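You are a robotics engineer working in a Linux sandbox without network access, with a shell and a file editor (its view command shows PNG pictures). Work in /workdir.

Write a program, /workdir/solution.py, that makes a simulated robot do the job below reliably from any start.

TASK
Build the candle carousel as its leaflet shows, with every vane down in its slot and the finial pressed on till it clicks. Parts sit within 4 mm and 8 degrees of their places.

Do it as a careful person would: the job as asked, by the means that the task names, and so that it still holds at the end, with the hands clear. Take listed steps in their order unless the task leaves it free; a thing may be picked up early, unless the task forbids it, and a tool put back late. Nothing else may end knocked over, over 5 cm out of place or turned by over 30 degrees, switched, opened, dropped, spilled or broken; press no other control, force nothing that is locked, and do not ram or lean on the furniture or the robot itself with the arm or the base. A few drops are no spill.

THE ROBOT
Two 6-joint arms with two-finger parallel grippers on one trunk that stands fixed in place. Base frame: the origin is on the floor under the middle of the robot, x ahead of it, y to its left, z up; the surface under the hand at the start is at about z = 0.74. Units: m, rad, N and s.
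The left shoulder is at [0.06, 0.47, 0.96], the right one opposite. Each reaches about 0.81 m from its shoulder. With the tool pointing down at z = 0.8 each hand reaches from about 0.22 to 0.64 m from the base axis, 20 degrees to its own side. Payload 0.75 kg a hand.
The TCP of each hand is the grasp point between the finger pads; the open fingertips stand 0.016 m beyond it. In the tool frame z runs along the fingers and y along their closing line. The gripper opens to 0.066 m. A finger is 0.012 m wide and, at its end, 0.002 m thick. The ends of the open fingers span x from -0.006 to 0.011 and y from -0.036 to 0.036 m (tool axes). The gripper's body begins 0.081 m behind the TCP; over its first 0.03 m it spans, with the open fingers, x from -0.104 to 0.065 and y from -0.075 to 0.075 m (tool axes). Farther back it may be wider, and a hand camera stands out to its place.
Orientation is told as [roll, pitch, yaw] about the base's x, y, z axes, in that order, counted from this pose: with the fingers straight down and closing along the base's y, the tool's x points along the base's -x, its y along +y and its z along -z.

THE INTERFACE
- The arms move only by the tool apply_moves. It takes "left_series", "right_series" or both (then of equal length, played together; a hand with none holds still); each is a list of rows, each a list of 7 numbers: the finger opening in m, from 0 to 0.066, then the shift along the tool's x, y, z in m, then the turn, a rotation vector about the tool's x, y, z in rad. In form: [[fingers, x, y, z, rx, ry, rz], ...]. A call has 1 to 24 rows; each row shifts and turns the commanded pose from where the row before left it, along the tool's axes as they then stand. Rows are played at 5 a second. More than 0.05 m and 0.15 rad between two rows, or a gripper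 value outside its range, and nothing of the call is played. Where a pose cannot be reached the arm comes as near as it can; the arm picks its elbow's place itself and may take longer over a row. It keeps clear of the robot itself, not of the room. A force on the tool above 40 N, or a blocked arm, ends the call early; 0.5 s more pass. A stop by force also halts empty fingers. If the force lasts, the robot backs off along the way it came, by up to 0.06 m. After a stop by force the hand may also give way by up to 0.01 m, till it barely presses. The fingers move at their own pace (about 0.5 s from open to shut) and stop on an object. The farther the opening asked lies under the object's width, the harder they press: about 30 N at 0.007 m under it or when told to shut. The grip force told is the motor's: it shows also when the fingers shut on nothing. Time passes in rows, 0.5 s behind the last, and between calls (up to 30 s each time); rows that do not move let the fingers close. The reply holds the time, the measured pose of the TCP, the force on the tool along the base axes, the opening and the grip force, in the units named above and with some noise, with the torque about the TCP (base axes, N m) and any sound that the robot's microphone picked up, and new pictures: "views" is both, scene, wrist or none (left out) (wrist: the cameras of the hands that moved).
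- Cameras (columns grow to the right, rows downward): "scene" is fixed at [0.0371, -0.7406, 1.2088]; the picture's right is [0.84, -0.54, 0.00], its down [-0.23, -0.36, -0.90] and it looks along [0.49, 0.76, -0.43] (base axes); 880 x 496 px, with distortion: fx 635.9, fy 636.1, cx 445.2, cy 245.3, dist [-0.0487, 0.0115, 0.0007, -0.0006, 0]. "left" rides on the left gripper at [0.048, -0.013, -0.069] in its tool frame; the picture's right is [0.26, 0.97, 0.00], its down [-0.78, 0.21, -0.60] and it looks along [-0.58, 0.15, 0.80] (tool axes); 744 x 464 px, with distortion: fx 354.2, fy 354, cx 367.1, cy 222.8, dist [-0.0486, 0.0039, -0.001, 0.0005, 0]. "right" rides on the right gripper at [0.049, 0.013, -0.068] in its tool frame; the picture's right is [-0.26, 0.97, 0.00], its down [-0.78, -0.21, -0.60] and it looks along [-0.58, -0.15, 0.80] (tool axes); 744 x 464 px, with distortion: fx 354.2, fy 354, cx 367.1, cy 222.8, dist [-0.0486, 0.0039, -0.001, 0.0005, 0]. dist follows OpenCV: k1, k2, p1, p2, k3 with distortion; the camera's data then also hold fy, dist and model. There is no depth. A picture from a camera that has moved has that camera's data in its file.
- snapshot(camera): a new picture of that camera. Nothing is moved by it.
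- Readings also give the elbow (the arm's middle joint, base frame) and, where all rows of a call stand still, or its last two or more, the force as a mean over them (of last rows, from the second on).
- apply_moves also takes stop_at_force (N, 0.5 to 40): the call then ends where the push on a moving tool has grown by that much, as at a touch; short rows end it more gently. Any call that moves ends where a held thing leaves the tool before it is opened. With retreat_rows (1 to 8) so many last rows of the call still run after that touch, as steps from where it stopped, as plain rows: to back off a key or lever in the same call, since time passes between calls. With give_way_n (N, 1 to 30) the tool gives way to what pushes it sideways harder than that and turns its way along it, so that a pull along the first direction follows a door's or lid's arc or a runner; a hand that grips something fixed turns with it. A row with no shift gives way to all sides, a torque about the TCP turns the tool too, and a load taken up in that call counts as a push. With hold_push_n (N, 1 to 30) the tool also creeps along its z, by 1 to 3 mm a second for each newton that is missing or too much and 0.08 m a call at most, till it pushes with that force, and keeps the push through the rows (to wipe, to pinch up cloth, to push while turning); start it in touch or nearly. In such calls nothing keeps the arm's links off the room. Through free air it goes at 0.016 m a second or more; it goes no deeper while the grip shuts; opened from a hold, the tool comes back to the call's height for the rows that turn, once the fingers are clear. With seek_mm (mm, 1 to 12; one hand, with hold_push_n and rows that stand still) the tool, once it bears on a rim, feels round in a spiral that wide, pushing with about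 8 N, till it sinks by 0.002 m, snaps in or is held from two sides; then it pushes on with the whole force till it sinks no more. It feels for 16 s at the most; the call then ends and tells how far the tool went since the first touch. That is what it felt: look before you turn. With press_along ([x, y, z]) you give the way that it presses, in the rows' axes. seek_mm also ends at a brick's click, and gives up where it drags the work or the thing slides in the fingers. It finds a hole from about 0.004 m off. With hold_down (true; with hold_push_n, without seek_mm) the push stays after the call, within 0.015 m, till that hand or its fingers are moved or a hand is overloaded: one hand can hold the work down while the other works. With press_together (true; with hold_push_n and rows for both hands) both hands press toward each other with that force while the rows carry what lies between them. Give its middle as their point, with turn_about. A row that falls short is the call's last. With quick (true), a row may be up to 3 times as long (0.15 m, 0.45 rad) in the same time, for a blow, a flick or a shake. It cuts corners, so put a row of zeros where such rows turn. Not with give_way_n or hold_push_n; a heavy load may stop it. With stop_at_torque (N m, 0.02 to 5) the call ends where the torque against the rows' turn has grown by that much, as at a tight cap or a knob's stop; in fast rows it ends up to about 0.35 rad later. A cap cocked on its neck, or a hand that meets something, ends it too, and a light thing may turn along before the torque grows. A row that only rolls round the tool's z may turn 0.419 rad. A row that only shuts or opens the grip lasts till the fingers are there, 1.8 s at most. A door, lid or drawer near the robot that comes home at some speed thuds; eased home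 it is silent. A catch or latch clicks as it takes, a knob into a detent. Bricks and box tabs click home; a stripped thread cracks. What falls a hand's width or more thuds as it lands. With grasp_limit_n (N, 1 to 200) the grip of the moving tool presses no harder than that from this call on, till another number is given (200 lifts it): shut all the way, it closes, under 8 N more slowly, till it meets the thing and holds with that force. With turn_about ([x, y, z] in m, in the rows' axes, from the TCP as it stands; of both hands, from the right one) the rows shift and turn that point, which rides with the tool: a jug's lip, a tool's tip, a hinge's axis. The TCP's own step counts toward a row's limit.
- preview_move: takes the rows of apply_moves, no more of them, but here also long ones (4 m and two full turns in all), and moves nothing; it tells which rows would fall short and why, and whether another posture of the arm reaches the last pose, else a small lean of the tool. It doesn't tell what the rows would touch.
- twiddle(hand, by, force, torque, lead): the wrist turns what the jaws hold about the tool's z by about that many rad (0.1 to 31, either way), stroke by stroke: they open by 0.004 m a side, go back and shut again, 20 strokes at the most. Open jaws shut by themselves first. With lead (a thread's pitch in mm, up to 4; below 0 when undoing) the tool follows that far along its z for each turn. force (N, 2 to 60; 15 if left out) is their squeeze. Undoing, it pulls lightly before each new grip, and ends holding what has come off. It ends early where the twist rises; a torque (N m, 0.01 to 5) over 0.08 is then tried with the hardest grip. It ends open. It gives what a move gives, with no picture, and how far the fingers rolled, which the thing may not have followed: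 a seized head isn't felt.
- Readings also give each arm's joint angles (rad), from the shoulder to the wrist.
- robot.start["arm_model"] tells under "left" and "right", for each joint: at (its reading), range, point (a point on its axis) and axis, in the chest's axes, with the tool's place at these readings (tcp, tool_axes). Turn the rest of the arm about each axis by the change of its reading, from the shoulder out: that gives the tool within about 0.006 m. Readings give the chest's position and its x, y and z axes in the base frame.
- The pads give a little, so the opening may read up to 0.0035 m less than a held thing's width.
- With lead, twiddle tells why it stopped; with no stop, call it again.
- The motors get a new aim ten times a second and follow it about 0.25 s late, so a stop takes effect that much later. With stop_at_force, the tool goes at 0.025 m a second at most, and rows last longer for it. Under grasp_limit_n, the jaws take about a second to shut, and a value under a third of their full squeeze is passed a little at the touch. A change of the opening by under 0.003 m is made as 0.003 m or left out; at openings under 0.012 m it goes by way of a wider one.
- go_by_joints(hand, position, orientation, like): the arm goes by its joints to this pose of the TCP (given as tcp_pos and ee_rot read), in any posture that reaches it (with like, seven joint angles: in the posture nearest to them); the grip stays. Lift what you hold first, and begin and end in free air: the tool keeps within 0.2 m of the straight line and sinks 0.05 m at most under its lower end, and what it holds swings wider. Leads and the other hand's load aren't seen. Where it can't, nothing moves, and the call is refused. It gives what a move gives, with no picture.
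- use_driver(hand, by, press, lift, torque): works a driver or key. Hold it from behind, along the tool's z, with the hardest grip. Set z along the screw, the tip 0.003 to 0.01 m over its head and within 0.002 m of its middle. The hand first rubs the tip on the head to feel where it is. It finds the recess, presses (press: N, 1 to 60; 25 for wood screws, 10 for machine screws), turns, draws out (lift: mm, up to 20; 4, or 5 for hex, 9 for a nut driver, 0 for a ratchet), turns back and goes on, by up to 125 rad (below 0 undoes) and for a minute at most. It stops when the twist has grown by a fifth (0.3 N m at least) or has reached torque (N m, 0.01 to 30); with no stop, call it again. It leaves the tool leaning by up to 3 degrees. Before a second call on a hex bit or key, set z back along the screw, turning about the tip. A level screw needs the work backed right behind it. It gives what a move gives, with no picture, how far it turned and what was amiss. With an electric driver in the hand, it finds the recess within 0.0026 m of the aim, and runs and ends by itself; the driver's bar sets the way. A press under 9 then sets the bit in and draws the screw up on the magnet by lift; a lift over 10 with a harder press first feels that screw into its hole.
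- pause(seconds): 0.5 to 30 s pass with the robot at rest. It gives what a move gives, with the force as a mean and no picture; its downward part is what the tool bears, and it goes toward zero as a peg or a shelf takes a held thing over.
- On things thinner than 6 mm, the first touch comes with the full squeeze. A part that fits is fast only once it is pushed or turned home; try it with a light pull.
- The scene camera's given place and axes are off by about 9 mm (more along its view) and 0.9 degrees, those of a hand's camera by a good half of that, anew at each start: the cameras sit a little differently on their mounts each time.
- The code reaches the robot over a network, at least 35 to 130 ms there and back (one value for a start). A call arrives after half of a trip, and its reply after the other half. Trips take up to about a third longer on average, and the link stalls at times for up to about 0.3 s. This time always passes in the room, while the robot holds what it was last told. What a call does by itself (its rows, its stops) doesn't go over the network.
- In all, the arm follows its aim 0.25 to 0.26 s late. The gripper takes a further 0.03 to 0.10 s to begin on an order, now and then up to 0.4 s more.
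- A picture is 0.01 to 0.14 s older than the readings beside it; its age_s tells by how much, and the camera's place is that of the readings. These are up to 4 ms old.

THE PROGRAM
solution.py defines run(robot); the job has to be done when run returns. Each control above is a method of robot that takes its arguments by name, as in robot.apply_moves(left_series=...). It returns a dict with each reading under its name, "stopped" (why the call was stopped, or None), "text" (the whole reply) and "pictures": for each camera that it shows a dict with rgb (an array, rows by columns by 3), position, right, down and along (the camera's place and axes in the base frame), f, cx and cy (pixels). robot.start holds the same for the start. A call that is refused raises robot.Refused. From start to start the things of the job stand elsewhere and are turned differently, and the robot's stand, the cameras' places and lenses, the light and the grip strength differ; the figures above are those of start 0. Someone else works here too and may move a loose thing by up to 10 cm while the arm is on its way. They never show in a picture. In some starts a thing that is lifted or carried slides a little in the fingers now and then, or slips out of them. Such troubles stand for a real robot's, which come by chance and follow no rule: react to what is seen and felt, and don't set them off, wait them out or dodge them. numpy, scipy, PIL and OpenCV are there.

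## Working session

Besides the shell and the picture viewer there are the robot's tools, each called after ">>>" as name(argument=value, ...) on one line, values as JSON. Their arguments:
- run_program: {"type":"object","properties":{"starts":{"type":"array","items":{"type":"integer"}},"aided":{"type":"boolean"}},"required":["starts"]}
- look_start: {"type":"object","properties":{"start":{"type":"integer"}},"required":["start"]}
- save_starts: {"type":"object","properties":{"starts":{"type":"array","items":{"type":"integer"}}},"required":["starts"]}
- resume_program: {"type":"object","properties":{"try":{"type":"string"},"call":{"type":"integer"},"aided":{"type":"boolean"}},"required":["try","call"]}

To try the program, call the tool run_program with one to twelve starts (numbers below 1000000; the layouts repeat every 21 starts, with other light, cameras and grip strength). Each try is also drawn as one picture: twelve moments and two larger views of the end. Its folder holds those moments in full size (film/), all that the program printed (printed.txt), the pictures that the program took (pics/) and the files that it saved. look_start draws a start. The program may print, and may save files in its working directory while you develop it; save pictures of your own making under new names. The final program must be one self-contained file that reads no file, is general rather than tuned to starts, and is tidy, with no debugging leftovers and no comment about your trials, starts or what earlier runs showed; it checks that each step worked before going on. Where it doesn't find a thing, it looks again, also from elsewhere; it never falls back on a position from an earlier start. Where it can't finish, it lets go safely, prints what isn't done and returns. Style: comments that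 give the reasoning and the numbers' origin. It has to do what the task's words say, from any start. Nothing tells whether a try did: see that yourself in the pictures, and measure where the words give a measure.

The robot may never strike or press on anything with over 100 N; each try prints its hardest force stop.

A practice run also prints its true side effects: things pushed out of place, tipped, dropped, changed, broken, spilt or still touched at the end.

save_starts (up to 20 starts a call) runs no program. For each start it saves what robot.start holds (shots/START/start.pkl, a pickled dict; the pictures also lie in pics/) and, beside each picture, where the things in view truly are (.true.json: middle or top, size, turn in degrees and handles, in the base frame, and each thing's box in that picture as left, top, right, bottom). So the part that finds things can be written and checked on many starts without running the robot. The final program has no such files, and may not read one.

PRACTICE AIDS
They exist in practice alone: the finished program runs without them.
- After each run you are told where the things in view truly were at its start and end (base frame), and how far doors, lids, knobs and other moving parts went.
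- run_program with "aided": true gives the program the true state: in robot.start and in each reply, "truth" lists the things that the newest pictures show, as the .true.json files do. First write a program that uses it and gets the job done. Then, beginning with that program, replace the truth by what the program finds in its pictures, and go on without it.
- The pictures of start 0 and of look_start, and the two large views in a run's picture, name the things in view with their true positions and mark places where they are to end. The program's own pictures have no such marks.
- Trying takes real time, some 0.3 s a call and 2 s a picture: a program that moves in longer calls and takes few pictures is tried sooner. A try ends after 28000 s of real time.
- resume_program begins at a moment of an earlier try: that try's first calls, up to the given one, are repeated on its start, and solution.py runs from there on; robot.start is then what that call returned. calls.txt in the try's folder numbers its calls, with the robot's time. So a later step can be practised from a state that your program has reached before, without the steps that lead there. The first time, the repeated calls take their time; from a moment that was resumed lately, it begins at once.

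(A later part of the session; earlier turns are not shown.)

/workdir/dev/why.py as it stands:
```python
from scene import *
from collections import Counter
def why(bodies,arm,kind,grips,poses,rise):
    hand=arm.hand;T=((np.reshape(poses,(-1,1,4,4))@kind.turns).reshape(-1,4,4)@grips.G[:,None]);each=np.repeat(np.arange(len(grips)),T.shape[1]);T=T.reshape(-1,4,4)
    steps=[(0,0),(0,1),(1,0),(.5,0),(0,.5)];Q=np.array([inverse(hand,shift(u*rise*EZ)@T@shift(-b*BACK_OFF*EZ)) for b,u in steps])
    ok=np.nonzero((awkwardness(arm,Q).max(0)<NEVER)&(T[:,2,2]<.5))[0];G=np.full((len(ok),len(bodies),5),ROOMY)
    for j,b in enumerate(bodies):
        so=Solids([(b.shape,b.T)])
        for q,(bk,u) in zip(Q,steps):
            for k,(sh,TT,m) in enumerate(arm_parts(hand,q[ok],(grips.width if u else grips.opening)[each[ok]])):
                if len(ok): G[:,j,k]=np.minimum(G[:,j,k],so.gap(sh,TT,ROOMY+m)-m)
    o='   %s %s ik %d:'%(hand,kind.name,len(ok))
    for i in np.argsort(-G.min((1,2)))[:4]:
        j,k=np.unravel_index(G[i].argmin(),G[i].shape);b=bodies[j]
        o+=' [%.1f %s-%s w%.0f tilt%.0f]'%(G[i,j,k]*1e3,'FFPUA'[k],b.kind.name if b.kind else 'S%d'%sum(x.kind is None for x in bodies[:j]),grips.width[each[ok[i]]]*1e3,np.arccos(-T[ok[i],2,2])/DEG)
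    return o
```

```bash
cd /workdir; cat src/15_colour.py src/20_calib.py src/56_kinds.py src/57_around.py
```

```text
# ---------------------------------------------------------------------------------------------
# Colours
# ---------------------------------------------------------------------------------------------

COLOURS = BLACK, RED, ORANGE, GREEN, CREAM, BRASS, WALNUT, WHITE, STEEL, BLUE = range(10)
MAT_RGB = np.array([90., 108, 123])
# Mean and spread of each material's tone, measured in pictures in which the mat has MAT_RGB.
TONES = np.array([
    [3.65, .05, .06, .40, .06, .07], [4.30, .88, .10, .40, .24, .10], [4.55, .33, .43, .28, .06, .09],
    [4.20, -.42, .36, .25, .13, .10], [5.08, .10, .27, .18, .045, .06], [4.45, .28, .95, .45, .10, .28],
    [4.32, .29, .20, .22, .055, .055], [5.24, .04, .08, .14, .03, .03], [4.60, .08, .07, .28, .06, .06],
    [4.68, -.17, -.12, .20, .04, .03]])


def tone(rgb):
    """Brightness, red over green and green over blue, all as logarithms."""
    r, g, b = np.moveaxis(np.log(rgb + np.float32(7)), -1, 0)
    return np.stack([(r + g + b) / 3, r - g, g - b], -1)


def colour_table():
    """The chance (0 to 255) of each material for 64 steps of red, green and blue."""
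    tones = tone(np.stack(grid(*[np.arange(1.5, 256, 4, np.float32)] * 3), -1))
    fit = np.stack([(1 + (((tones - t[:3]) / t[3:]) ** 2).sum(1) / 8) ** -5.5 / t[3:].prod() ** .5 for t in TONES], -1)
    return (255 * fit / (fit.sum(1, keepdims=True) + .02)).astype(np.uint8)


COLOUR_TABLE = colour_table()


def colour_index(rgb):
    steps = rgb.astype(np.int32) >> 2
    return steps[..., 0] << 12 | steps[..., 1] << 6 | steps[..., 2]


def likeness(rgb, colour):
    return COLOUR_TABLE[colour_index(rgb), colour] / 255


def mat_gain(rgb):
    """Factors that undo a picture's exposure and colour cast; None if it shows too little mat."""
    pixels = rgb[::4, ::4].reshape(-1, 3)
    bright, red, green = tone(pixels).T
    pixels = pixels[(abs(bright - 4.9) < .4) & (abs(red + .17) < .14) & (abs(green + .12) < .09)]
    return MAT_RGB / np.median(pixels, 0) if len(pixels) > 600 else None
# ---------------------------------------------------------------------------------------------
# Pictures and self-calibration
# ---------------------------------------------------------------------------------------------

# The hand cameras' nominal places in the tool frame, from the robot's data.
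NOMINAL_EYE = {'left': twist([.0477, -.0125, -.0694, -.5438, -.4180, 1.2640]),
               'right': twist([.0477, .0125, -.0694, -.4489, -.5817, 1.7597])}


class Stance:
    """One arm at rest: its joint readings, its finger opening and where its tool truly is."""

    def __init__(self, hand, q, opening, T):
        self.hand, self.q, self.opening, self.T = hand, q, opening, T


class View:
    """A picture of a hand camera, with the stances of both arms at that moment."""

    def __init__(self, picture, hand, stances, eyes, gain):
        self.rgb, self.hand, self.stances, self.eyes = picture['rgb'], hand, stances, eyes
        own = mat_gain(self.rgb)
        self.gain = gain if own is None else own
        self.f = np.array([picture['f'], picture['fy']])
        self.centre = np.array([picture['cx'], picture['cy']])
        self.dist = np.array(picture['dist'])
        self.size = np.array(self.rgb.shape[1::-1])

    @property
    def T(self):
        return self.stances[self.hand].T @ self.eyes[self.hand]

    @cached_property
    def smooth(self):
        return np.minimum(cv2.GaussianBlur(np.float32(self.rgb * self.gain), (0, 0), .6) + .5, 255).astype(np.uint8)

    def grippers(self):
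        """What of the robot may be in the way, as (shape, pose, margin)."""
        other = self.stances[OTHER[self.hand]]
        return [(PALM, other.T, 2 * MM)] + [(finger, T, .7 * MM) for stance in self.stances.values()
                                            for finger, T in finger_poses(stance.T, stance.opening)]

    def pixels(self, C):
        """Pixels of points given in the camera's frame; far off for those out of its view."""
        z = np.maximum(C[..., 2], 1e-4)
        x, y = np.clip(C[..., 0] / z, -2, 2), np.clip(C[..., 1] / z, -2, 2)
        k1, k2, p1, p2 = self.dist[:4]
        r2 = x * x + y * y
        scale = 1 + r2 * (k1 + k2 * r2) + 2 * (p1 * y + p2 * x)
        return np.stack([x * scale + p2 * r2, y * scale + p1 * r2], -1) * self.f + self.centre

    def project(self, P):
        return self.pixels(apply(inv(self.T), P))

    def contains(self, uv, margin=0):
        return ((uv >= margin) & (uv <= self.size - 1 - margin)).all(-1)

    def undistorted(self, uv):
        K = np.array([[self.f[0], 0, self.centre[0]], [0, self.f[1], self.centre[1]], [0, 0, 1]])
        return cv2.undistortPoints(np.asarray(uv, float).reshape(-1, 1, 2), K, self.dist)[:, 0]

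    def rays(self, uv):
        xy = self.undistorted(uv)
        return unit(np.c_[xy, np.ones(len(xy))] @ self.T[:3, :3].T)


def feature_tracks(views):
    """SIFT points seen in three or more views, as rows (view, track, x, y)."""
    sift, found = cv2.SIFT_create(1500, contrastThreshold=.02), []
    for view in views:
        keys, desc = sift.detectAndCompute(cv2.cvtColor(view.rgb, cv2.COLOR_RGB2GRAY), None)
        if len(keys) < 20:
            found.append(None)
            continue
        # OpenCV's SIFT doubles the picture first, which moves its points by a quarter pixel.
        found.append((view.undistorted(np.array([k.pt for k in keys]) - .25),
                      np.sqrt(desc / desc.sum(1, keepdims=True))))
    parent = {}

    def root(a):
        while parent.setdefault(a, a) != a:
            a = parent[a]
        return a

    for i, j in itertools.combinations([k for k, f in enumerate(found) if f], 2):
        alike = found[i][1] @ found[j][1].T
        b = alike.argmax(1)
        second, best = np.partition(alike, -2, axis=1)[:, -2:].T
        # What keeps its place in the picture is the camera's own gripper.
        moved = norm(found[i][0] - found[j][0][b]) > 3 / views[i].f[0]
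        a = np.nonzero((1 - best < .6 * (1 - second)) & (alike.argmax(0)[b] == np.arange(len(b))) & moved)[0]
        if len(a) < 15:
            continue
        b = b[a]
        E, inliers = cv2.findEssentialMat(found[i][0][a], found[j][0][b], np.eye(3), cv2.USAC_FAST,
                                          .99, 1 / views[i].f[0], 200)
        if E is None or inliers.sum() < 15:
            continue
        for x, y in zip(a[inliers[:, 0] > 0], b[inliers[:, 0] > 0]):
            parent[root((i, x))] = root((j, y))
    groups = {}
    for a in list(parent):
        groups.setdefault(root(a), []).append(a)
    tracks = [g for g in groups.values() if len(g) >= 3 and len({i for i, _ in g}) == len(g)]
    return np.array([(i, n, *found[i][0][x]) for n, g in enumerate(tracks) for i, x in g])


class Calibration:
    """What lies between the readings and the truth: joint offsets and the cameras' mounts.

    Both stay the same during a job, so they follow from how the fixed room moves through
    pictures taken in different postures (bundle adjustment)."""

    OFFSET_SPREAD = np.array([.03, .03, .03, .06, .03, .03])
    REST = np.array([.3 * MM] * 3 + [1e-3] * 3)   # what such a model leaves unexplained

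    def __init__(self):
        self.offsets = {h: np.zeros(6) for h in HANDS}
        self.eyes = {h: NOMINAL_EYE[h].copy() for h in HANDS}
        self.eye_spread = {h: np.array([4 * MM] * 3 + [.015] * 3) for h in HANDS}
        self.cloud = np.zeros((0, 3))

    def tool(self, hand, q):
        return forward(hand, q + self.offsets[hand])

    def adjust(self, views, tracks):
        """Fit offsets and mounts to the tracks; gives the number of good points in each view."""
        vi, pi, seen = tracks[:, 0].astype(int), tracks[:, 1].astype(int), tracks[:, 2:]
        n_views, n_points, f = len(views), pi.max() + 1, views[0].f[0]
        eyes = {h: self.eyes[h].copy() for h in HANDS}
        spread = np.concatenate([np.r_[self.OFFSET_SPREAD, self.eye_spread[h]] for h in HANDS]
                                + [self.REST] * n_views)
        x = np.zeros(len(spread))
        x[0:6], x[12:18] = self.offsets['left'], self.offsets['right']

        def cameras():
            T, M = np.zeros((n_views, 4, 4)), np.zeros((n_views, 6, len(x)))
            for i, view in enumerate(views):
                h, k, own = view.hand, 12 * HANDS.index(view.hand), slice(24 + 6 * i, 30 + 6 * i)
                q = view.stances[h].q + x[k:k + 6]
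                T[i] = forward(h, q) @ eyes[h] @ twist(x[k + 6:k + 12] + x[own])
                M[i, :, k:k + 6] = jacobian(h, q, T[i, :3, 3])
                M[i, :, k + 6:k + 12] = M[i, :, own] = np.kron(np.eye(2), T[i, :3, :3])
            return T, M.reshape(6 * n_views, -1)

        def summed(index, count, values):
            total = np.zeros((count,) + values.shape[1:])
            np.add.at(total, index, values)
            return total

        # First guess of each point: where its rays pass nearest, pulled weakly to 0.4 m away.
        T, M = cameras()
        rays = unit(np.einsum('nij,nj->ni', T[vi, :3, :3], np.c_[seen, np.ones(len(seen))]))
        across = np.eye(3) * 1.003 - rays[:, :, None] * rays[:, None]
        X = np.linalg.solve(summed(pi, n_points, across),
                            summed(pi, n_points, across @ (T[vi, :3, 3] + .4 * rays)[..., None]))[..., 0]
        for step in range(24):
            gate = max(.8, 30 * .75 ** step)
            arm = X[pi] - T[vi, :3, 3]
            C = np.einsum('nji,nj->ni', T[vi, :3, :3], arm)
            z = np.maximum(C[:, 2:], .03)
            miss = (C[:, :2] / z - seen) * f
            JX = np.concatenate([np.eye(2) / z[..., None], -(C[:, :2] / z ** 2)[..., None]], 2)
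            JX = f * JX @ T[vi, :3, :3].transpose(0, 2, 1)
            JC = np.concatenate([-JX, cross(JX, arm[:, None])], 2)
            w = ((C[:, 2] > .03) / (gate ** 2 + (miss ** 2).sum(1)) * 4)[:, None, None]
            JXw, JCw = w * JX.transpose(0, 2, 1), w * JC.transpose(0, 2, 1)
            V = np.linalg.inv(summed(pi, n_points, JXw @ JX) + 100 * np.eye(3))
            gX = summed(pi, n_points, JXw @ miss[..., None])
            B = np.zeros((n_points, n_views, 6, 3))
            B[pi, vi] = JCw @ JX
            B = B.reshape(n_points, -1, 3)
            BV = B @ V
            S = -np.tensordot(BV, B, ([0, 2], [0, 2]))
            for i, U in enumerate(summed(vi, n_views, JCw @ JC)):
                S[6 * i:6 * i + 6, 6 * i:6 * i + 6] += U
            g = summed(vi, n_views, JCw @ miss[..., None]).ravel() - (BV @ gX).sum(0)[:, 0]
            H = M.T @ S @ M + np.diag(spread ** -2)
            dx = -np.linalg.solve(H, M.T @ g + x / spread ** 2)
            X -= (V @ (gX + (M @ dx @ B)[..., None]))[..., 0]
            x += dx
            T, M = cameras()
        for k, h in zip((0, 12), HANDS):
            self.offsets[h], self.eyes[h] = x[k:k + 6], eyes[h] @ twist(x[k + 6:k + 12])
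        for view, camera in zip(views, T):
            view.stances[view.hand].T = camera @ inv(self.eyes[view.hand])
        good = norm(miss) < 1.5
        sure = (np.bincount(pi, good, n_points) >= 3) & (np.einsum('nii->n', V) < (4 * MM) ** 2)
        self.cloud, self.x, self.sd = X[sure], x, np.sqrt(np.diag(np.linalg.inv(H)))
        return np.bincount(vi, good, n_views)
def turned(height, axis, *degrees, x=0.):
    """Turns about an axis through a point at that height (mm) in a part."""
    centre = shift([x * MM, 0, height * MM])
    return list(centre @ turn(axis, np.array(degrees) * DEG) @ inv(centre))


KINDS = {kind.name: kind for kind in (
    Kind('base', BASE, 1, 2, turned(0, 2, 90), fixed=True),
    Kind('post', POST, 2, 0, turned(70, 0, 180)),
    Kind('taper', TAPER, 4, 0, turned(36, 0, 180)),
    Kind('taper rack', TAPER_RACK, 1, 2, fixed=True),
    Kind('vane rack', VANE_RACK, 2, 2, fixed=True),
    Kind('platter', PLATTER, 1, 3, turned(0, 2, 30, 60, 90)),
    Kind('hub', HUB, 1, 6, turned(11, 2, 30) + turned(11, 0, 180)),
    Kind('beam', BEAM, 1, 2, turned(5, 1, 90)),
    Kind('tree', TREE, 3, 0, turned(28, 0, 180)),
    Kind('finial', FINIAL, 1, 0, turned(22, 0, 180)),
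    Kind('vane', VANE, 6, 1, turned(11.9, 0, -56, 60, 124, 180) + turned(5, 2, 180, x=41) + turned(11.9, 1, 180, x=41)))}
# ---------------------------------------------------------------------------------------------
# What stands around the kit
# ---------------------------------------------------------------------------------------------

def block(x, y, z, T=np.eye(4)):
    """A box that is only there to be kept clear of (metres)."""
    return Body(Shape(Solid(WHITE, box(x, y, z) / MM, 50)), T)


def find_mat(views, base):
    """The blue rectangle on which the base stands: the pose of its top's middle, and half its sides."""
    xs, ys = np.arange(-.5, .5, 4 * MM), np.arange(-.7, .7, 4 * MM)
    P = base.T[:3, 3] + np.c_[(*grid(xs, ys), np.zeros(len(xs) * len(ys)))]
    blue, seen = np.zeros(len(P)), np.zeros(len(P))
    for view in views:
        uv = view.project(P)
        inside = view.contains(uv)
        colours = COLOUR_TABLE[colour_index(sample(view.smooth, uv[inside]))] / 255
        blue[inside] += colours[:, BLUE]
        seen[inside] += 1 - colours[:, BLACK]
    on_mat = (blue > .5 * seen + .3) | (norm(P - base.T[:3, 3]) < .13)
    patches = ndimage.label(ndimage.binary_opening(on_mat.reshape(len(xs), -1), np.ones((5, 5))))[0]
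    P = P[patches.ravel() == patches[len(xs) // 2, len(ys) // 2]]
    # The base stands square on the mat.
    T = pose(turn(2, wrap(heading(base.T[:3, 0]), np.pi)), base.T[:3, 3])
    low, high = np.percentile(apply(inv(T), P), (1, 99), axis=0)
    return T @ shift((low + high) / 2), *(high - low)[:2] / 1.96


def find_boards(cloud, table):
    """Flat things that lean on the table (the leaflets), as slabs round their features."""
    cloud, found = cloud[(abs(cloud[:, 2] - table - .17) < .15) & (norm(cloud[:, :2]) < 1.15)], []
    while len(cloud) > 15:
        a = DICE.choice(cloud, 4000)
        b, c = cloud[cKDTree(cloud).query(a, min(len(cloud), 120))[1][np.arange(len(a)), DICE.integers(
            1, min(len(cloud), 120), (2, len(a)))]]
        normals = unit(cross(b - a, c - a))
        near = (abs(cloud @ normals.T - (a * normals).sum(1)) < 2 * MM) & (abs(abs(normals[:, 2]) - .45) < .35)
        on = near[:, near.sum(0).argmax()]
        if on.sum() < 15:
            break
        for _ in range(4):
            on &= norm(cloud - np.median(cloud[on], 0)) < .3
            middle = cloud[on].mean(0)
            out = np.linalg.svd(cloud[on] - middle, full_matrices=False)[2][2]
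            on = (abs((cloud - middle) @ out) < 2.5 * MM) & (norm(cloud - middle) < .3)
        out *= np.sign(out[2])
        side = unit(cross(EZ, out))
        T = pose(np.c_[side, cross(out, side), out], middle)
        P = apply(inv(T), cloud)
        low, high = np.percentile(P[on], (2, 98), axis=0)
        if out[2] < .8 and (high - low)[:2].min() > .05:
            # The print ends some 4 cm inside a board's edges.
            found.append(block((low[0] - .04, high[0] + .04), ((table - middle[2]) / T[2, 1], high[1] + .04), (-.01, 0), T))
        cloud = cloud[(abs(P[:, 2]) > .02) | (norm(P) > .3)]
    return found


def surroundings(mat, deep, wide, cloud):
    """What is known to be solid besides the kit, and where other things may lie unseen."""
    # The mat is 8 mm thick. The arms stand on a plate that ends 0.14 m ahead and 0.1 m above the table.
    # Mat and table count as 1 mm lower than they are, since a fingertip may brush them.
    solid = [block((-deep, deep), (-wide, wide), (-.02, -1 * MM), mat), block((-1, 1), (-1, 1), (-.2, -9 * MM), mat),
             block((-.3, .14), (-.7, .7), (.5, .85))]
    solid += [block((-.1, .13), (y - .08, y + .08), (.8, 1.03)) for _, y, _ in SHOULDER.values()]
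    # Cups, cloths and the like begin about 4 cm from the mat's sides and are up to 8 cm high.
    doubtful = [block((-deep, .6), (side * (wide + .04), side), (-.02, .075), mat) for side in (1, -1)]
    doubtful.append(block((deep + .09, .6), (-1, 1), (-.02, .075), mat))
    return solid + find_boards(cloud, mat[2, 3] - 8 * MM), doubtful
```

```bash
cd /workdir; cat src/55_find.py; cat dev/mv.py dev/t2.py dev/showm.py; cat py
```

```text
# ---------------------------------------------------------------------------------------------
# Finding things: colours of several views meet in a volume, shapes are searched for in it, and
# the edges in the pictures decide
# ---------------------------------------------------------------------------------------------

TABLE = .74
DICE = np.random.default_rng(0)


class Kind:
    """A sort of thing. It is the same after 1 / `fold` of a turn about its z axis (0: after any
    turn); `likes` are the moves that colours alone may not tell apart."""

    def __init__(self, name, shape, count, fold, likes=(), fixed=False):
        self.name, self.shape, self.count, self.fold, self.fixed = name, shape, count, fold, fixed
        self.likes, self.turns = [np.eye(4), *likes], turn(2, np.linspace(0, 2 * np.pi, fold or 48, False))
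        # Probes want a colour just inside the shape, and not 6 mm outside. White is the table's too.
        colours, areas = np.unique(shape.skin[shape.skin[:, 6] != WHITE, 6], return_counts=True)
        rows = []
        for colour, share in zip(colours, areas ** .5 / (areas ** .5).sum()):
            skin = shape.skin[shape.skin[:, 6] == colour]
            for depth, worth, count in ((-1 * MM, 1, 48), (6 * MM, -.7, 32)):
                P = skin[:, :3] + depth * skin[:, 3:6]
                P = P[shape.distance(P) > depth - 1 * MM]
                P = P[spread_out(P, int(count * share) + 4)]
                rows.append(np.c_[P, np.full((len(P), 2), (colour, worth * share / len(P)))])
        rows = np.vstack(rows)
        self.probes, self.colours, self.worths = rows[:, :3], rows[:, 3].astype(int), rows[:, 4]

    def spread(self, distance):
        """The spread of a pose whose points may all be off by about that distance."""
        squares = ((self.shape.corners - self.shape.middle) ** 2).mean(0)
        turns = np.minimum(distance / np.sqrt(squares.sum() - squares), .3)
        return np.r_[distance, distance, distance, turns * ((.02, .02, 1) if self.fixed else 1)]


class Volume:
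    """How well each cell of a box in the room agrees with each colour in the views."""

    STEP = 3 * MM

    def __init__(self, views, low, high):
        self.low, self.size = np.array(low), np.ceil((np.array(high) - low) / self.STEP).astype(int)
        self.agree = np.zeros((BLUE, *self.size), np.uint8)
        charts = [self.chart(view) for view in views]
        for layer in range(1, self.size[0] - 1, 8):
            cells = np.stack(grid(np.arange(layer, min(layer + 8, self.size[0] - 1)),
                                  *[np.arange(1, n - 1) for n in self.size[1:]]), -1)
            votes = np.zeros((len(cells), len(COLOURS)), np.int16)
            for view, chart in zip(views, charts):
                uv = view.project(self.low + self.STEP * cells)
                i = np.nonzero(view.contains(uv))[0]
                votes[i] += chart[(uv[i, 1] / 2 + .25).astype(int), (uv[i, 0] / 2 + .25).astype(int)]
                # Where mat or table show through in most views, there is nothing.
                alive = votes @ np.where(np.isin(COLOURS, (BLUE, WHITE)), 1, -1) < 1.8 * 255
                cells, votes = cells[alive], votes[alive]
            # Another thing's colour tells less against a cell than mat or table: it may only hide it.
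            against = (votes @ np.where(np.isin(COLOURS, (BLUE, WHITE)), 2, 1))[:, None] - votes + 1.5 * 255
            self.agree[(slice(None), *cells.T)] = (255. * votes / (votes + against)).T[:BLUE]
        # No part of the kit but the base makes a patch that is 8 cm wide.
        for colour in (RED, ORANGE, GREEN, CREAM, BRASS):
            patch = ndimage.grey_dilation(ndimage.grey_opening(self.agree[colour, :, :, :10].max(2), 27), 5)
            self.agree[colour] -= np.minimum(self.agree[colour], patch[..., None])

    @staticmethod
    def chart(view):
        """The chance of each colour at half the picture's size; none where a gripper is."""
        chart = COLOUR_TABLE[colour_index(view.smooth)]
        chart = cv2.resize(chart, None, fx=.5, fy=.5, interpolation=cv2.INTER_AREA)
        rows, columns = (np.arange(n // 8) * 8 + 3.5 for n in view.size[::-1])
        eye = view.T[:3, 3]
        free = unhidden(eye + .6 * view.rays(np.stack(grid(rows, columns)[::-1], -1)), eye, view.grippers())
        free = ndimage.binary_erosion(free.reshape(len(rows), -1), border_value=1)
        return chart * cv2.resize(free.astype(np.uint8), chart.shape[1::-1], interpolation=cv2.INTER_NEAREST)[..., None]

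    def cells(self, P):
        index = np.clip(((P - self.low) / self.STEP + .5).astype(int), 0, self.size - 1)
        return tuple(np.moveaxis(index, -1, 0))

    def explain(self, body):
        """Clear the cells that a found thing accounts for, and those that it screens from above."""
        P = apply(body.T, body.shape.corners)
        low, high = self.cells(P.min(0) - 12 * MM), self.cells(P.max(0) + 6 * MM)
        cells = np.stack(grid(*[np.arange(a, b + 1) for a, b in zip(low, high)]), -1)
        P, back = self.low + self.STEP * cells, inv(body.T)
        cells = cells[np.minimum(*[body.shape.distance(apply(back, P + h * EZ)) for h in (0, 5 * MM)]) < 4 * MM]
        for colour in np.unique(body.shape.skin[:, 6]).astype(int):
            self.agree[(colour, *cells.T)] //= 4

    def score(self, kind, T):
        P = apply(T, kind.probes)
        # Things rest on the table, or on something low.
        afloat = np.maximum(P[:, kind.worths > 0, 2].min(1) - TABLE - .03, 0)
        return self.agree[(kind.colours, *self.cells(P))] @ kind.worths / 255 - 15 * afloat

    def climb(self, kind, T, steps, stride):
        """Improve each of the poses by random steps; gives them with their scores, best first."""
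        T, value, middle = T.copy(), self.score(kind, T), shift(kind.shape.middle)
        scale = kind.spread(stride)
        for _ in range(steps):
            move = DICE.normal(size=(len(T), 6)) * (DICE.random((len(T), 6)) < .5) * scale
            new = T @ middle @ twist(move) @ inv(middle)
            gained = self.score(kind, new)
            T[gained >= value], value = new[gained >= value], np.maximum(gained, value)
        return T[np.argsort(-value)], np.sort(value)[::-1]

    def seeds(self, kind):
        """Random poses that put a probe on a cell of its colour; large patches get few of them."""
        pairs = [np.zeros((0, 6))]
        for colour in np.unique(kind.colours):
            hot = self.low + self.STEP * np.argwhere(self.agree[colour, :, :, :24] > 90)
            if len(hot):
                _, place, crowd = np.unique((hot[:, :2] // .04) @ [1, 1000], return_inverse=True, return_counts=True)
                chance, n = 1 / (crowd[place] + 150), 16000 // len(set(kind.colours))
                probes = kind.probes[(kind.colours == colour) & (kind.worths > 0)]
                pairs.append(np.c_[DICE.choice(hot, n, p=chance / chance.sum()), DICE.choice(probes, n)])
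        pairs = np.vstack(pairs)
        R = turn(2, DICE.uniform(-np.pi, np.pi, len(pairs)))
        if len(pairs) and not kind.fixed:
            R[::3, :3, :3], R[1::3, :3, :3] = (Rotation.random(len(R[k::3]), DICE).as_matrix() for k in (0, 1))
        return shift(pairs[:, :3]) @ R @ shift(-pairs[:, 3:])

    def propose(self, kind, count, avoid):
        """For so many places, the poses in which the kind's probes meet their colours best."""
        T = self.seeds(kind)
        if not len(T):
            return []
        for steps, stride, each, most in ((0, 0, 14, 900), (14, 5 * MM, 5, 300), (25, 3 * MM, 2, 90), (40, 1.5 * MM, 1, 60)):
            T, value = self.climb(kind, T, steps, stride)
            middles = apply(T, kind.shape.middle[None])[:, 0]
            place = (middles[:, :2] // max(.025, kind.shape.radius / 2)) @ [1, 1000]
            order = np.argsort(place, kind='stable')
            keep = np.sort(order[np.arange(len(T)) - np.searchsorted(place[order], place[order]) < each])[:most]
            T, value, middles = T[keep], value[keep], middles[keep]
        places, taken = [], list(avoid)
        for best in T[value > .12]:
            body = Body(kind.shape, best)
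            if len(places) < count and all(overlap(body, other, 7 * MM) < .4 for other in taken):
                taken.append(body)
                likes = [self.climb(kind, np.array([best @ like] * 6), 25, 1.5 * MM) for like in kind.likes]
                likes.sort(key=lambda like: -like[1][0])
                places.append([poses[0] for poses, values in likes[:4] if values[0] > .7 * likes[0][1][0]])
        return places


def best_views(views, point, count):
    """The nearest views that show a point past the grippers."""
    def shows(view):
        return (view.contains(view.project(point), 15)
                and unhidden(point[None], view.T[:3, 3], view.grippers())[0])

    return list(itertools.islice(filter(shows, sorted(views, key=lambda v: norm(v.T[:3, 3] - point))), count))


def refine(views, kind, poses, scenery, off=4 * MM):
    """The body, started from each of the poses in turn, that the edges bear out best."""
    near = best_views(views, apply(poses[0], kind.shape.middle), 6)

    def settled(T):
        body = Body(kind.shape, T, kind=kind)
        for _ in range(3 * (len(near) > 1)):
            before = body.match
            fit(near, {body: kind.spread(off)}, scenery, reach=8)
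            if body.match < max(.3, before + .04):
                break
        if apply(body.T, kind.shape.corners)[:, 2].min() < TABLE - 6 * MM:
            body.match, body.merit = body.match / 2, body.merit / 2
        return body

    best = max(map(settled, poses), key=lambda body: body.merit)
    if .45 < best.match < .85:
        best = max([best] + [settled(best.T @ like) for like in kind.likes[1:]], key=lambda body: body.merit)
    return best


def overlap(a, b, margin=1.5 * MM):
    """The share of a's surface that lies in b, or within the margin of it."""
    if norm(a.middle - b.middle) > a.shape.radius + b.shape.radius:
        return 0.
    return (b.shape.distance(apply(inv(b.T) @ a.T, a.shape.skin[::5, :3])) < margin).mean()


def find(volume, views, kind, count, known, least):
    """Up to `count` things of a kind that are not among the known ones, the clearest first."""
    found, tried = [], []
    for needed in np.maximum((.8, .7, .66, .58), least):
        if len(found) < count:
            settled = [b for b in known if b.kind is kind] + [b for b in tried if not .35 < b.match < .7]
            new = [refine(views, kind, poses, known + found) for poses in volume.propose(kind, count - len(found) + 1, settled)]
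            tried += new
        for body in sorted(tried, key=lambda body: -body.match):
            if body.match > needed and len(found) < count and all(overlap(body, b) < .35 for b in known + found):
                found.append(body)
                volume.explain(body)
    return found
from tools import *
np.set_printoptions(precision=1,linewidth=220)
M=pickle.load(open(f'runs/{sys.argv[1]}/moves.pkl','rb'));a,b=int(sys.argv[2]),int(sys.argv[3])
f=lambda x:' '.join('%5.1f'%v for v in x*1e3)
for m in M:
    if a<=m['n']<=b:
        print(m['n'],m['h'][0],'%2d'%len(m['path']),'want',f(np.clip(m['path'][-1]-m['q0'],-.099,.099)),'| err',f(m['q']-m['path'][-1]),'| lead',f(m['aims'][-1]-m['q']),'| rest',f(m['aim']-m['q']))
print(m['q'],gravity_levers(m['h'],m['q']))
import time
from why import *
def seats(base,py=0,hy=30):
    base=pose(turn(2,wrap(heading(base[:3,0]),np.pi)),base[:3,3]);at=lambda T,p:T@shift(np.array(p)*MM)
    pl=at(base,(0,0,19))@turn(2,py*DEG);hub=at(base,(0,0,176))@turn(2,hy*DEG);sl=hub@SLOT_PLACES;sl[:,:3,3]=apply(hub,SLOT_PLACES[:,:3,3]*MM)
    return [('platter',[pl],23),('tree',[at(pl,p) for p in TREE_PLACES],10),('post',[at(base,p) for p in POST_PLACES],16),('beam',[at(base,(0,0,141))],43),
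      ('taper',[at(base,p) for p in CUP_PLACES],12),('hub',[hub],8),('vane',sl[::2],13),('vane',sl[1::2],13),('finial',[at(hub,(0,0,22))],8)]
if __name__=='__main__':
  for s in map(int,sys.argv[1:]):
    cal,V,tr,B=load(s);S,D=surroundings(V,cal.cloud,B[0]);done=[];line='%d:'%s;arms={h:Arm(h,cal) for h in HANDS};t0=time.time()
    for name,ST,depth in seats(B[0].T):
        ST=list(ST);kind=KINDS[name];line+=' | '+name[:4]
        while ST:
            t=time.time();parts=[b for b in B if b.kind is kind and b not in done]
            if not parts: line+=' none';break
            ST.sort(key=lambda T:-T[0,3]);seat=ST.pop(0);p=parts[0]
            for lvl in (0,1,2):
                bs=[b for b in B+S+D*(lvl<2) if b is not p]
                so=Solids((b.shape,b.T) for b in bs);r=Route(arms,kind,so,[seat],depth*MM)
                src={h:r.picks(h,p,lvl>0) for h in HANDS}
                c,h,chain,T=r.plan(src)
                if h: break
            ns,ne=[len(x) for x in src.values()],[len(r.ends(h)) for h in HANDS] if c>=NEVER else ''
            line+=' %s%d%s:%.1f'%(h[0],len(chain),' sd'[lvl].strip(),c)+('(%.0fs)'%(time.time()-t) if time.time()-t>4 else '') if h else ' FAIL%s%s'%(ns,ne)
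            if not h:
                if not any(ns): print('pick',p.T[:3,3],p.T[2,:3],*[why(bs,x,kind,r.grips,[p.T],LIFT)[:110] for x in arms.values()])
                if not any(ne): print('place',(seat-B[0].T)[:3,3]*1e3,*[why(bs,x,kind,r.grips,[seat],r.rise)[:110] for x in arms.values()])
            p.T=seat;done.append(p)
    print(line,'t%.0f'%(time.time()-t0),flush=True)
from harness import *
from tools import overlay,sheet
def loadm(run,n): return undump('/workdir/runs/%s/m_%04d.pkl'%(run,n))
if __name__=='__main__':
    run=sys.argv[1];ims=[];lab=[];full='f' in sys.argv
    for n in [int(a) for a in sys.argv[2:] if a.isdigit()]:
        views,bodies,things,T,b0,sp=loadm(run,n)
        if len(bodies)>1:
            P=[b.pose(views[0].stances) for b in bodies];print(n,mm(between(P[1],P[0])))
        for v in views:
            b=bodies[0];c=v.project(apply(b.pose(v.stances),np.array([[0,0,0.]])))[0].astype(int);c=np.clip(c,(150,110),(594,354))
            ims.append(overlay(v,bodies,T,1 if full else 2.3,box=[0,0,744,464] if full else [c[0]-150,c[1]-110,c[0]+150,c[1]+110],gain=1.4));lab.append('%d %s'%(n,v.hand))
    sheet(ims,2,labels=lab)
#!/bin/sh
cd /workdir; python build.py; rm -f v/a.png v/b.png
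OMP_NUM_THREADS=1 OPENBLAS_NUM_THREADS=1 PYTHONPATH=$PYTHONPATH:/workdir/dev exec python "$@"
```

```bash
cd /workdir; ls runs runs/016_start2 | head -120; sed -n 1,400p runs/016_start2/log.txt | cut -c1-170
```

```text
runs:
003_start0
004_start0
004_start1
004_start2
004_start3
005_start2
006_start2
006_start7
006_start9
007_start10
007_start2
008_start0
008_start1
008_start10
008_start11
008_start2
008_start3
008_start4
008_start5
008_start6
008_start7
008_start8
008_start9
009_start1
009_start11
010_start0
010_start1
011_start2
011_start6
012_start2
013_start2
014_start2
015_start2
016_start2

runs/016_start2:
calls.txt
ck_0513.pkl
ck_0525.pkl
ck_0554.pkl
ck_0567.pkl
ck_0602.pkl
ck_0618.pkl
ck_0786.pkl
ck_0793.pkl
ck_0798.pkl
ck_0819.pkl
ck_0826.pkl
d_0819.pkl
film.png
log.txt
m_0518.pkl
m_0520.pkl
m_0525.pkl
m_0530.pkl
m_0541.pkl
m_0544.pkl
m_0547.pkl
m_0550.pkl
m_0554.pkl
m_0560.pkl
m_0562.pkl
m_0567.pkl
m_0573.pkl
m_0584.pkl
m_0590.pkl
m_0592.pkl
m_0595.pkl
m_0598.pkl
m_0602.pkl
m_0608.pkl
m_0610.pkl
m_0618.pkl
m_0624.pkl
m_0634.pkl
m_0637.pkl
m_0649.pkl
m_0659.pkl
m_0662.pkl
m_0673.pkl
m_0683.pkl
m_0686.pkl
m_0689.pkl
m_0699.pkl
m_0709.pkl
m_0712.pkl
m_0723.pkl
m_0733.pkl
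m_0743.pkl
m_0746.pkl
m_0758.pkl
m_0766.pkl
m_0776.pkl
m_0779.pkl
m_0782.pkl
m_0786.pkl
m_0793.pkl
m_0798.pkl
m_0826.pkl
m_0832.pkl
m_0834.pkl
moves.pkl
printed.txt
solution.py
tr_0618.pkl
tr_0793.pkl
tr_0798.pkl
tr_0826.pkl
tr_0834.pkl
 513  897 resume; tcp diff [array([ 0. , -0.2,  0.4]), array([ 0.1, -0.3, -1.6])]
 513  897  pick hub right [ 457.4 -284.2  747.3] up [ 0. -0.  1.] w 54.0 cost 0.6 tilt 38 skew 0 at [-0.  -0.6 11.2]
 515  904    fingers r 62.0->61.4 0.0
 518  914    fit r 1 hub 0.94/133 [-0.4 -0.1  0.4 -0.4 -0.1 -0.1]
 518  914    fit r 1 hub 0.94/133 [ 0.  0. -0. -0. -0. -0.]
 520  917    fit r 2 hub 0.94/359 [-0.6  0.5  0.3  0.2  0.3 -0. ] [-0.4  0.4 -0.1]
 520  917    fit r 1 hub 0.94/226 [-0.  0.  0.  0.  0. -0.]
 521  920    straight r [ 0.8  0.4 -0.5] F [ 3.5  1.6 -3.3] o 61.4
 522  921    settle r 1 0.93 [ 0.7  0.4 -0.4]
 523  923    fingers r 0.0->53.2 33.5
 524  926    straight r [-0.7  0.2  1.8] F [-3.5 -1.7 -0.7] o 53.2
 525  926    fit r 1 hub 0.92/225 [-1.3 -0.1  0.2 -0.   0.6  0.2]
 525  926  mount hub right [  0.   0. 147.] tilt 37
 530  940    fit r 2 hub 0.87/306 d0.0 platter 0.89/264 d1.7 rel [ -0.   -1.8 177.8  -0.2   0.1  96.5] [-0.4 -2.   1.4]
 531  943    straight r [-0.5 -0.3  4.4] F [-1.2 -1.3 -0.9] o 53.2
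 539  954    settle r 8 1.44 [-0.2 -1.2 -3.4]
 541  954    fit r 2 hub 0.87/328 d0.0 platter 0.89/227 d0.4 rel [  1.    0.1 164.5  -0.4   0.   90.8] [-0.5 -2.2  1.5]
 542  956    sink 5.5 [-0.8 -0.2 -6.7] F [-4.1 -4.8 -4.6]
 544  956    fit r 2 hub 0.85/332 d0.0 platter 0.91/207 d1.4 rel [  0.8   1.  157.2  -1.5  -0.4  90.7] [-0.2 -2.2  0.6]
 545  959    straight r [ 0.4 -0.9  3.3] F [-0.6 -2.  -1. ] o 53.2
 547  959    fit r 2 hub 0.87/343 d0.0 platter 0.92/196 d1.1 rel [  0.5   0.1 149.   -0.1   0.1  89.8] [-0.2 -2.   1.4]
 548  961    sink 6.0 [-0.3  0.6 -2.9] F [ 4.2  5.  -0.6]
 550  961    fit r 2 hub 0.87/344 d0.0 platter 0.92/196 d0.3 rel [  0.2  -0.2 146.   -0.4   0.3  90. ] [-0.5 -2.   1.4]
 551  963    fingers r 62.4->62.0 0.0
 552  966    straight r [-1.7  0.7  3. ] F [ 8.9 10.1  2.3] o 62.0
 554  966    fit r 2 hub 0.95/375 d1.8 platter 0.92/191 d0.3 rel [  0.3   0.5 145.8  -0.    0.3  89.8] [-0.3 -1.9  1.1]
 554  966    fit r 2 hub 0.95/376 d0.0 platter 0.92/192 d0.1 rel [  0.4   0.6 145.7  -0.    0.4  89.8] [-0.3 -1.9  1.1]
 554  966  mounted hub [ 0.6 -0.4 -1.3  0.2  0.2 -0.2] 0.95
 554  966  pick vane left [485.9 365.9 759.4] up [-0.1 -0.4  0.9] w 6.2 cost 0.8 tilt 39 skew 0 at [ 5.4  0.  12.3]
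 557  974    fingers l 14.2->14.4 0.0
 560  981    fit l 1 vane 0.96/28 [ 0.3  1.5 -0.3  2.1 -0.  -0.5]
 560  981    fit l 1 vane 0.96/28 [ 0.  0. -0.  0. -0.  0.]
 562  983    fit l 2 vane 0.84/113 [-0.4 -1.8 -0.4 -3.8  0.1 -0.1] [-0.1  0.5  0. ]
 562  983    fit l 1 vane 0.83/83 [-0.   0.1 -0.   0.3 -0.1 -0. ]
 563  986    straight l [-1.4 -0.5 -1. ] F [-1.1  0.7 -3.3] o 14.4
 564  987    settle l 1 0.72 [-0.6 -0.  -0.3]
 565  988    fingers l 0.0->6.2 32.5
 566  992    straight l [-2.7  0.1  0.2] F [-2.8  1.  -1.2] o 6.2
 567  992    fit l 1 vane 0.46/62 [ 4.   0.2  1.6  3.  -4.2 -1.4]
 567  992    fit l 1 vane 0.68/71 [ 0.2  0.   0.2  0.  -0.   0. ]
 567  992  mount vane left [-8.5 14.7 22. ] tilt 21
 573 1007    fit l 2 vane 0.84/143 d1.1 hub 0.96/283 d1.4 rel [ -6.2  12.1  53.5  -6.7   1.6 121.2] [ 0.6 -0.3  1.7]
 574 1010    straight l [ 1.  -0.3  2.2] F [-11.6   9.8  -6.8] o 6.0
 582 1021    settle l 8 1.60 [ 0.7 -1.   4. ]
 584 1021    fit l 2 vane 0.76/145 d0.4 hub 0.94/262 d0.1 rel [ -7.4  12.8  42.8   1.6  -2.  119.9] [0.8 0.1 2. ]
 588 1027    settle l 4 0.28 [ 0.  -0.2  0.6]
 590 1027    fit l 2 vane 0.78/140 d0.9 hub 0.94/260 d1.7 rel [ -8.5  14.4  37.7   2.4  -1.6 120.1] [ 1.6 -1.7  1.6]
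 590 1027    settle l 0 0.41 [-0.1  0.4 -0.4]
 592 1027    fit l 2 vane 0.69/140 d0.7 hub 0.94/256 d4.6 rel [ -8.3  13.9  41.7   2.3  -1.6 119.9] [-0.3  2.4  2.2]
 593 1030    sink 12.6 [  0.6  -0.2 -11.9] F [ 0.4 -0.5 -0.6]
 595 1030    fit l 2 vane 0.72/124 d0.7 hub 0.93/245 d2.8 rel [ -8.3  14.5  25.9   1.5   0.  121.2] [ 0.8 -0.1  1.9]
 596 1033    straight l [ 0.5 -0.7  0.6] F [ 3.6 -2.7  1.1] o 6.0
 598 1033    fit l 2 vane 0.76/107 d0.9 hub 0.94/225 d1.1 rel [ -8.6  14.7  22.3   2.   -0.5 120. ] [ 0.6 -0.1  1.7]
 599 1034    fingers l 15.2->16.0 0.0
 600 1037    straight l [ 0.4 -1.1 -1.1] F [ 16.  -12.4   5.9] o 16.0
 602 1037    fit l 2 vane 0.82/152 d1.4 hub 0.93/308 d1.2 rel [ -8.7  15.3  22.5  -2.7   2.4 120.1] [-0.   0.4  1.8]
 602 1037    fit l 2 vane 0.84/150 d0.1 hub 0.93/309 d0.0 rel [ -8.8  15.4  22.5  -2.9   2.2 120.1] [-0.   0.4  1.8]
 602 1037  mounted vane [ 0.7 -0.1  0.5  0.4  3.   0.2] 0.84
 602 1037  pick vane left [390.7 229.3 759.2] up [-0.1 -0.5  0.9] w 6.2 cost 1.4 tilt 33 skew 0 at [ 3.8  0.  12.3]
 605 1046    fingers l 14.2->16.0 0.1
 608 1054    fit l 1 vane 0.85/130 [-0.4 -0.1  0.8 -0.9  0.3 -0.2]
 608 1054    fit l 1 vane 0.85/130 [-0. -0.  0. -0.  0.  0.]
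 610 1057    fit l 2 vane 0.89/266 [ 0.1  0.4 -0.3 -0.   0.  -0.1] [0.  0.3 0.2]
 610 1057    fit l 1 vane 0.93/136 [ 0.   0.  -0.  -0.1 -0.  -0. ]
 611 1060    straight l [-2.5  0.8  0.5] F [ 1.4 -1.2 -1.6] o 16.0
 615 1066    settle l 4 2.39 [-2.2  0.5 -0.5]
 616 1067    fingers l 0.0->6.0 33.1
 617 1070    straight l [-0.9  0.7  1. ] F [ 6.3 -2.7 -1.9] o 5.8
 618 1070    fit l 1 vane 0.73/60 [-1.   0.6  1.2 -0.  -1.   1.9]
 618 1070  mount vane left [17.  0. 22.] tilt 22
 618 1070   TROUBLE there is no clear way for the left arm ['bring', 'run', 'approach', 'go']
 618 1070  mount vane left [17.  0. 22.] tilt 22
 624 1096    fit l 2 vane 0.82/176 d1.9 hub 0.93/295 d0.6 rel [19.6  0.4 37.6  3.5  1.6  0.2] [-0.3 -1.7  1.5]
 632 1107    settle l 8 7.28 [ 4.3 -4.3 15. ]
 634 1107    fit l 2 vane 0.84/205 d0.4 hub 0.94/268 d0.6 rel [23.7 -2.6 52.5  2.5 -0.3  0.6] [-0.1 -1.7  2.2]
 635 1112    sink 23.4 [  0.8  -0.6 -19.7] F [-15.   15.6  -3.5]
 637 1112    fit l 2 vane 0.84/155 d0.4 hub 0.91/289 d1.6 rel [22.1 -2.5 35.4  1.7 -3.5  0.1] [-0.3 -1.8  1.3]
 638 1114    sink -2.7 [ 2.2 -1.3 -0.6] F [ 5.4 -4.6  9.3]
 639 1116    straight l [-1.4 -1.2 -1.8] F [ 6.2 -6.6  1.9] o 5.8
 647 1127    settle l 8 2.33 [ 1.5 -1.6  3.5]
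 649 1127    fit l 2 vane 0.84/177 d0.1 hub 0.92/295 d1.3 rel [20.  -1.4 40.3  2.  -0.5  0.2] [-0.2 -1.6  1.3]
 657 1139    settle l 8 3.17 [ 1.2 -2.8  4.2]
 659 1139    fit l 2 vane 0.86/174 d0.2 hub 0.92/292 d0.3 rel [19.4 -2.7 42.1  2.3 -0.6  0.7] [-0.2 -1.7  1.5]
 660 1142    sink 13.0 [-0.4 -0.2 -7.4] F [-16.2  14.9  -5.8]
 662 1142    fit l 2 vane 0.78/157 d0.4 hub 0.91/284 d0.7 rel [18.6 -2.1 35.3  1.1 -0.9  0.5] [ 0.2 -2.   1.3]
 663 1144    sink -2.8 [ 0.4 -0.4  4.5] F [-14.3  16.3  -6.2]
 671 1155    settle l 8 2.09 [ 1.2 -1.5  3.3]
 673 1155    fit l 2 vane 0.85/177 d0.3 hub 0.92/290 d0.5 rel [19.1 -2.  40.7  2.3 -0.1 -0. ] [-0.3 -1.6  1.4]
 681 1166    settle l 8 1.61 [ 0.6 -0.8  5.1]
 683 1166    fit l 2 vane 0.71/187 d0.9 hub 0.92/298 d1.5 rel [17.8 -1.4 42.6  2.   0.   0.1] [ 0.8 -0.9  2.1]
 684 1170    sink 13.5 [  2.1  -0.8 -10. ] F [ 13.6 -14.3   8.7]
 686 1170    fit l 2 vane 0.73/157 d0.9 hub 0.92/282 d1.9 rel [17.8 -0.3 34.8  0.3 -3.9 -0.3] [-0.1 -1.8  1.4]
 687 1172    sink -3.3 [-1.1  1.2  2.6] F [ 0.5 -0.9  0.4]
 687 1172    settle l 0 0.50 [ 0.3  0.3 -0.8]
 689 1172    fit l 2 vane 0.78/162 d0.2 hub 0.91/294 d0.6 rel [18.  -0.4 36.3  2.2 -0.4 -0.5] [-0.1 -1.5  1.4]
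 697 1183    settle l 8 1.49 [ 0.5  1.3 -2.4]
 699 1183    fit l 2 vane 0.75/165 d0.1 hub 0.92/290 d0.2 rel [17.1  0.  35.4  2.4  0.7 -1.5] [ 0.2 -1.7  1.8]
 707 1194    settle l 8 3.80 [ 2.1 -3.1 -1.6]
 709 1194    fit l 2 vane 0.74/170 d0.4 hub 0.90/284 d1.4 rel [21.7 -2.9 36.4  1.7  0.7  0. ] [ 0.2 -1.8  1.8]
 710 1197    sink 7.3 [ 1.2 -0.1 -2.4] F [-6.6  7.5 -2.6]
 712 1197    fit l 2 vane 0.79/156 d0.5 hub 0.91/286 d0.7 rel [20.7 -1.5 35.3 -0.4 -2.3 -0.7] [-0.3 -1.5  1.5]
 713 1199    sink -2.8 [ 0.7 -1.4 -0.5] F [ 10.8 -10.4   5.1]
 721 1210    settle l 8 2.60 [ 1.3 -2.   4.4]
 723 1210    fit l 2 vane 0.78/170 d1.7 hub 0.92/294 d2.8 rel [19.2 -2.2 41.2  0.8  0.1 -1.6] [ 1.2 -0.8  2.3]
 731 1221    settle l 8 0.94 [-0.2 -0.3  2.7]
 733 1221    fit l 2 vane 0.80/184 d2.0 hub 0.93/278 d1.7 rel [16.3 -2.3 41.2  1.6  0.8 -3.4] [ 1.9 -2.3  0.5]
 741 1233    settle l 8 2.10 [-0.  -0.1  7.9]
 743 1233    fit l 2 vane 0.87/174 d3.4 hub 0.94/300 d2.5 rel [18.2 -2.2 45.8  1.   0.5 -5.1] [-0.5 -1.4  0.6]
 744 1237    sink 16.7 [  0.1  -0.  -13.3] F [ 6.9 -8.3  4.5]
 746 1237    fit l 2 vane 0.78/140 d0.6 hub 0.92/294 d0.9 rel [17.8  0.4 32.7  1.2 -0.3 -3.2] [-0.8  0.2  1. ]
 747 1239    sink -5.4 [ 0.1  0.9 -4.7] F [ 8.8 -8.5  0.5]
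 748 1241    straight l [ -2.6   3.9 -10.7] F [-5.2  5.6 -6.5] o 5.8
 756 1252    settle l 8 2.40 [ 1.5 -1.3  5.8]
 758 1252    fit l 2 vane 0.86/169 d0.5 hub 0.92/286 d0.8 rel [18.9 -1.6 43.2  1.1 -1.2  2.3] [-0.1 -1.1  1.4]
 764 1260    settle l 6 0.28 [ 0.1 -0.1 -0. ]
 766 1260    fit l 2 vane 0.78/166 d0.8 hub 0.90/273 d0.7 rel [17.1 -1.4 38.6  2.9 -0.4 -0.1] [-0.1 -1.8  1.4]
 774 1272    settle l 8 1.10 [-0.  -0.   4.3]
 776 1272    fit l 2 vane 0.84/172 d0.1 hub 0.92/287 d0.1 rel [16.8 -1.2 42.4  2.5 -1.2 -1.1] [-0.2 -1.8  1.4]
 777 1275    sink 13.3 [  0.1  -0.5 -13.2] F [ 3.5 -1.7 -0.8]
 779 1275    fit l 2 vane 0.74/128 d0.5 hub 0.89/274 d0.2 rel [17.6 -0.2 29.2  3.7 -0.   0.5] [ 0.1 -1.7  1.2]
 780 1278    straight l [-3.4  3.3  2.2] F [-12.8  14.1  -6.2] o 5.8
 782 1278    fit l 2 vane 0.77/99 d7.1 hub 0.66/291 d0.7 rel [19.   2.8 20.9  1.7  1.  -0.3] [-2.1  2.7  2.6]
 783 1279    fingers l 15.0->14.8 0.1
 784 1282    straight l [-4.3  4.5 -8.3] F [-6.9  7.  -4.8] o 14.8
 786 1282    fit l 2 vane 0.80/183 d2.0 hub 0.92/301 d1.1 rel [17.9  0.4 22.2  0.5  2.9 -0.2] [ 0.4 -1.2  1.1]
 786 1282    fit l 2 vane 0.80/184 d0.1 hub 0.92/296 d0.0 rel [17.8  0.4 22.3  0.5  2.9 -0.2] [ 0.4 -1.2  1.2]
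 786 1282  mounted vane [ 0.8  0.4  0.3  0.5  2.9 -0.2] 0.80
 786 1282  pick vane left [622.2 362.3 750.3] up [ 0.2 -1.   0.1] w 2.2 cost 3.4 tilt 47 skew 0 at [50.7 -0.6 11.6]
 789 1292    fingers l 13.0->11.8 0.0
 793 1308    fit l 1 vane 0.78/119 [-0.1  0.   0.4  0.3  0.   0.6]
 793 1308    fit l 1 vane 0.79/119 [-0.1  0.  -0.  -0.   0.  -0. ]
 793 1308   TROUBLE there is no clear way for the left arm ['bring', 'pick', 'go']
 793 1308  pick vane left [665.3 215.4 752.1] up [-0.3 -0.3  0.9] w 6.2 cost 0.0 tilt 22 skew 0 at [4.6 0.  9.5]
 794 1314    fingers l 14.2->14.8 0.1
 798 1326    fit l 1 vane 0.14/42 [ 0.6  3.1  0.1 -1.5  0.8  1.2]
 798 1326    fit l 1 vane 0.18/41 [ 0.2  0.2 -0.  -0.9  0.1  0.2]
 798 1326  forget vane [656.8 255.9 743.6]
 798 1326   TROUBLE the vane is not where it was ['bring', 'pick']
 819 1376  detect 9 vane 0.90 [655.3 213.5 744.8] up 0.34 missing []
 819 1376  pick vane left [621.6 362.2 750.2] up [ 0.2 -1.   0.1] w 2.2 cost 5.4 tilt 47 skew 0 at [50.7 -0.6 11.6]
 820 1379    fingers l 13.0->11.8 0.0
 826 1403    fit l 1 vane 0.77/119 [-0.3  0.4  0.1  0.5  0.3  0.3]
 826 1403    fit l 1 vane 0.76/120 [-0. -0. -0.  0. -0.  0.]
 826 1403   TROUBLE there is no clear way for the left arm ['bring', 'pick', 'go']
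 826 1403  pick vane left [514.6 212.7 750.7] up [ 0.1 -1.   0.1] w 2.2 cost 2.9 tilt 29 skew 12 at [68.5 -0.8 11.5]
 827 1412    fingers l 19.2->18.8 0.0
 832 1431    fit l 1 vane 0.98/68 [-0.9  0.1  0.7  1.1 -0.7  2.5]
 832 1431    fit l 1 vane 0.98/69 [ 0.  0.  0. -0. -0.  0.]
 834 1433    fit l 2 vane 0.86/143 [-0.9 -0.7 -1.   0.4 -1.1  5.8] [-0.1 -1.1 -0.1]
 834 1433    fit l 1 vane 0.76/71 [ 0.4 -0.1  0.3  0.4  0.4 -0.2]
 834 1433   TROUBLE the vane has shifted ['bring', 'pick']
 834 1433 Traceback (most recent call last):
  File "/workdir/dev/sol.py", line 2345, in bring
    self.pick(*choice)
    ~~~~~~~~~^^^^^^^^^
  File "/workdir/dev/harness.py", line 43, in <lambda>
    orig=getattr(cls,name);setattr(cls,name,lambda self,*a,**k:f(orig,self,*a,**k))
                                                               ~^^^^^^^^^^^^^^^^^^
  File "/workdir/dev/harness.py", line 70, in _
    log(' pick',part.kind.name,hand,part.T[:3,3]*1e3,'up',part.T[2,:3],'w %.1f cost %.1f tilt %.0f skew %.0f'%(grip.width[0]*1e3,grip.cost[0],np.arccos(-T[2,2])/DEG,norm(
                                                                                                                                                                          
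  File "/workdir/dev/sol.py", line 2067, in pick
    raise Trouble('the %s has shifted' % part.kind.name)
sol.Trouble: the vane has shifted

During handling of the above exception, another exception occurred:

Traceback (most recent call last):
  File "solution.py", line 9, in f
    job.build()
    ~~~~~~~~~^^
  File "/workdir/dev/sol.py", line 2379, in build
    self.recover(trouble)
    ~~~~~~~~~~~~^^^^^^^^^
  File "/workdir/dev/harness.py", line 43, in <lambda>
    orig=getattr(cls,name);setattr(cls,name,lambda self,*a,**k:f(orig,self,*a,**k))
                                                               ~^^^^^^^^^^^^^^^^^^
  File "/workdir/dev/harness.py", line 83, in _
    if STATE['t']>STATE.get('most',99): raise RuntimeError('enough')
                                        ^^^^^^^^^^^^^^^^^^^^^^^^^^^^
RuntimeError: enough

 834 1433 FAILED RuntimeError('enough')
 834 1433 cpu 35
```

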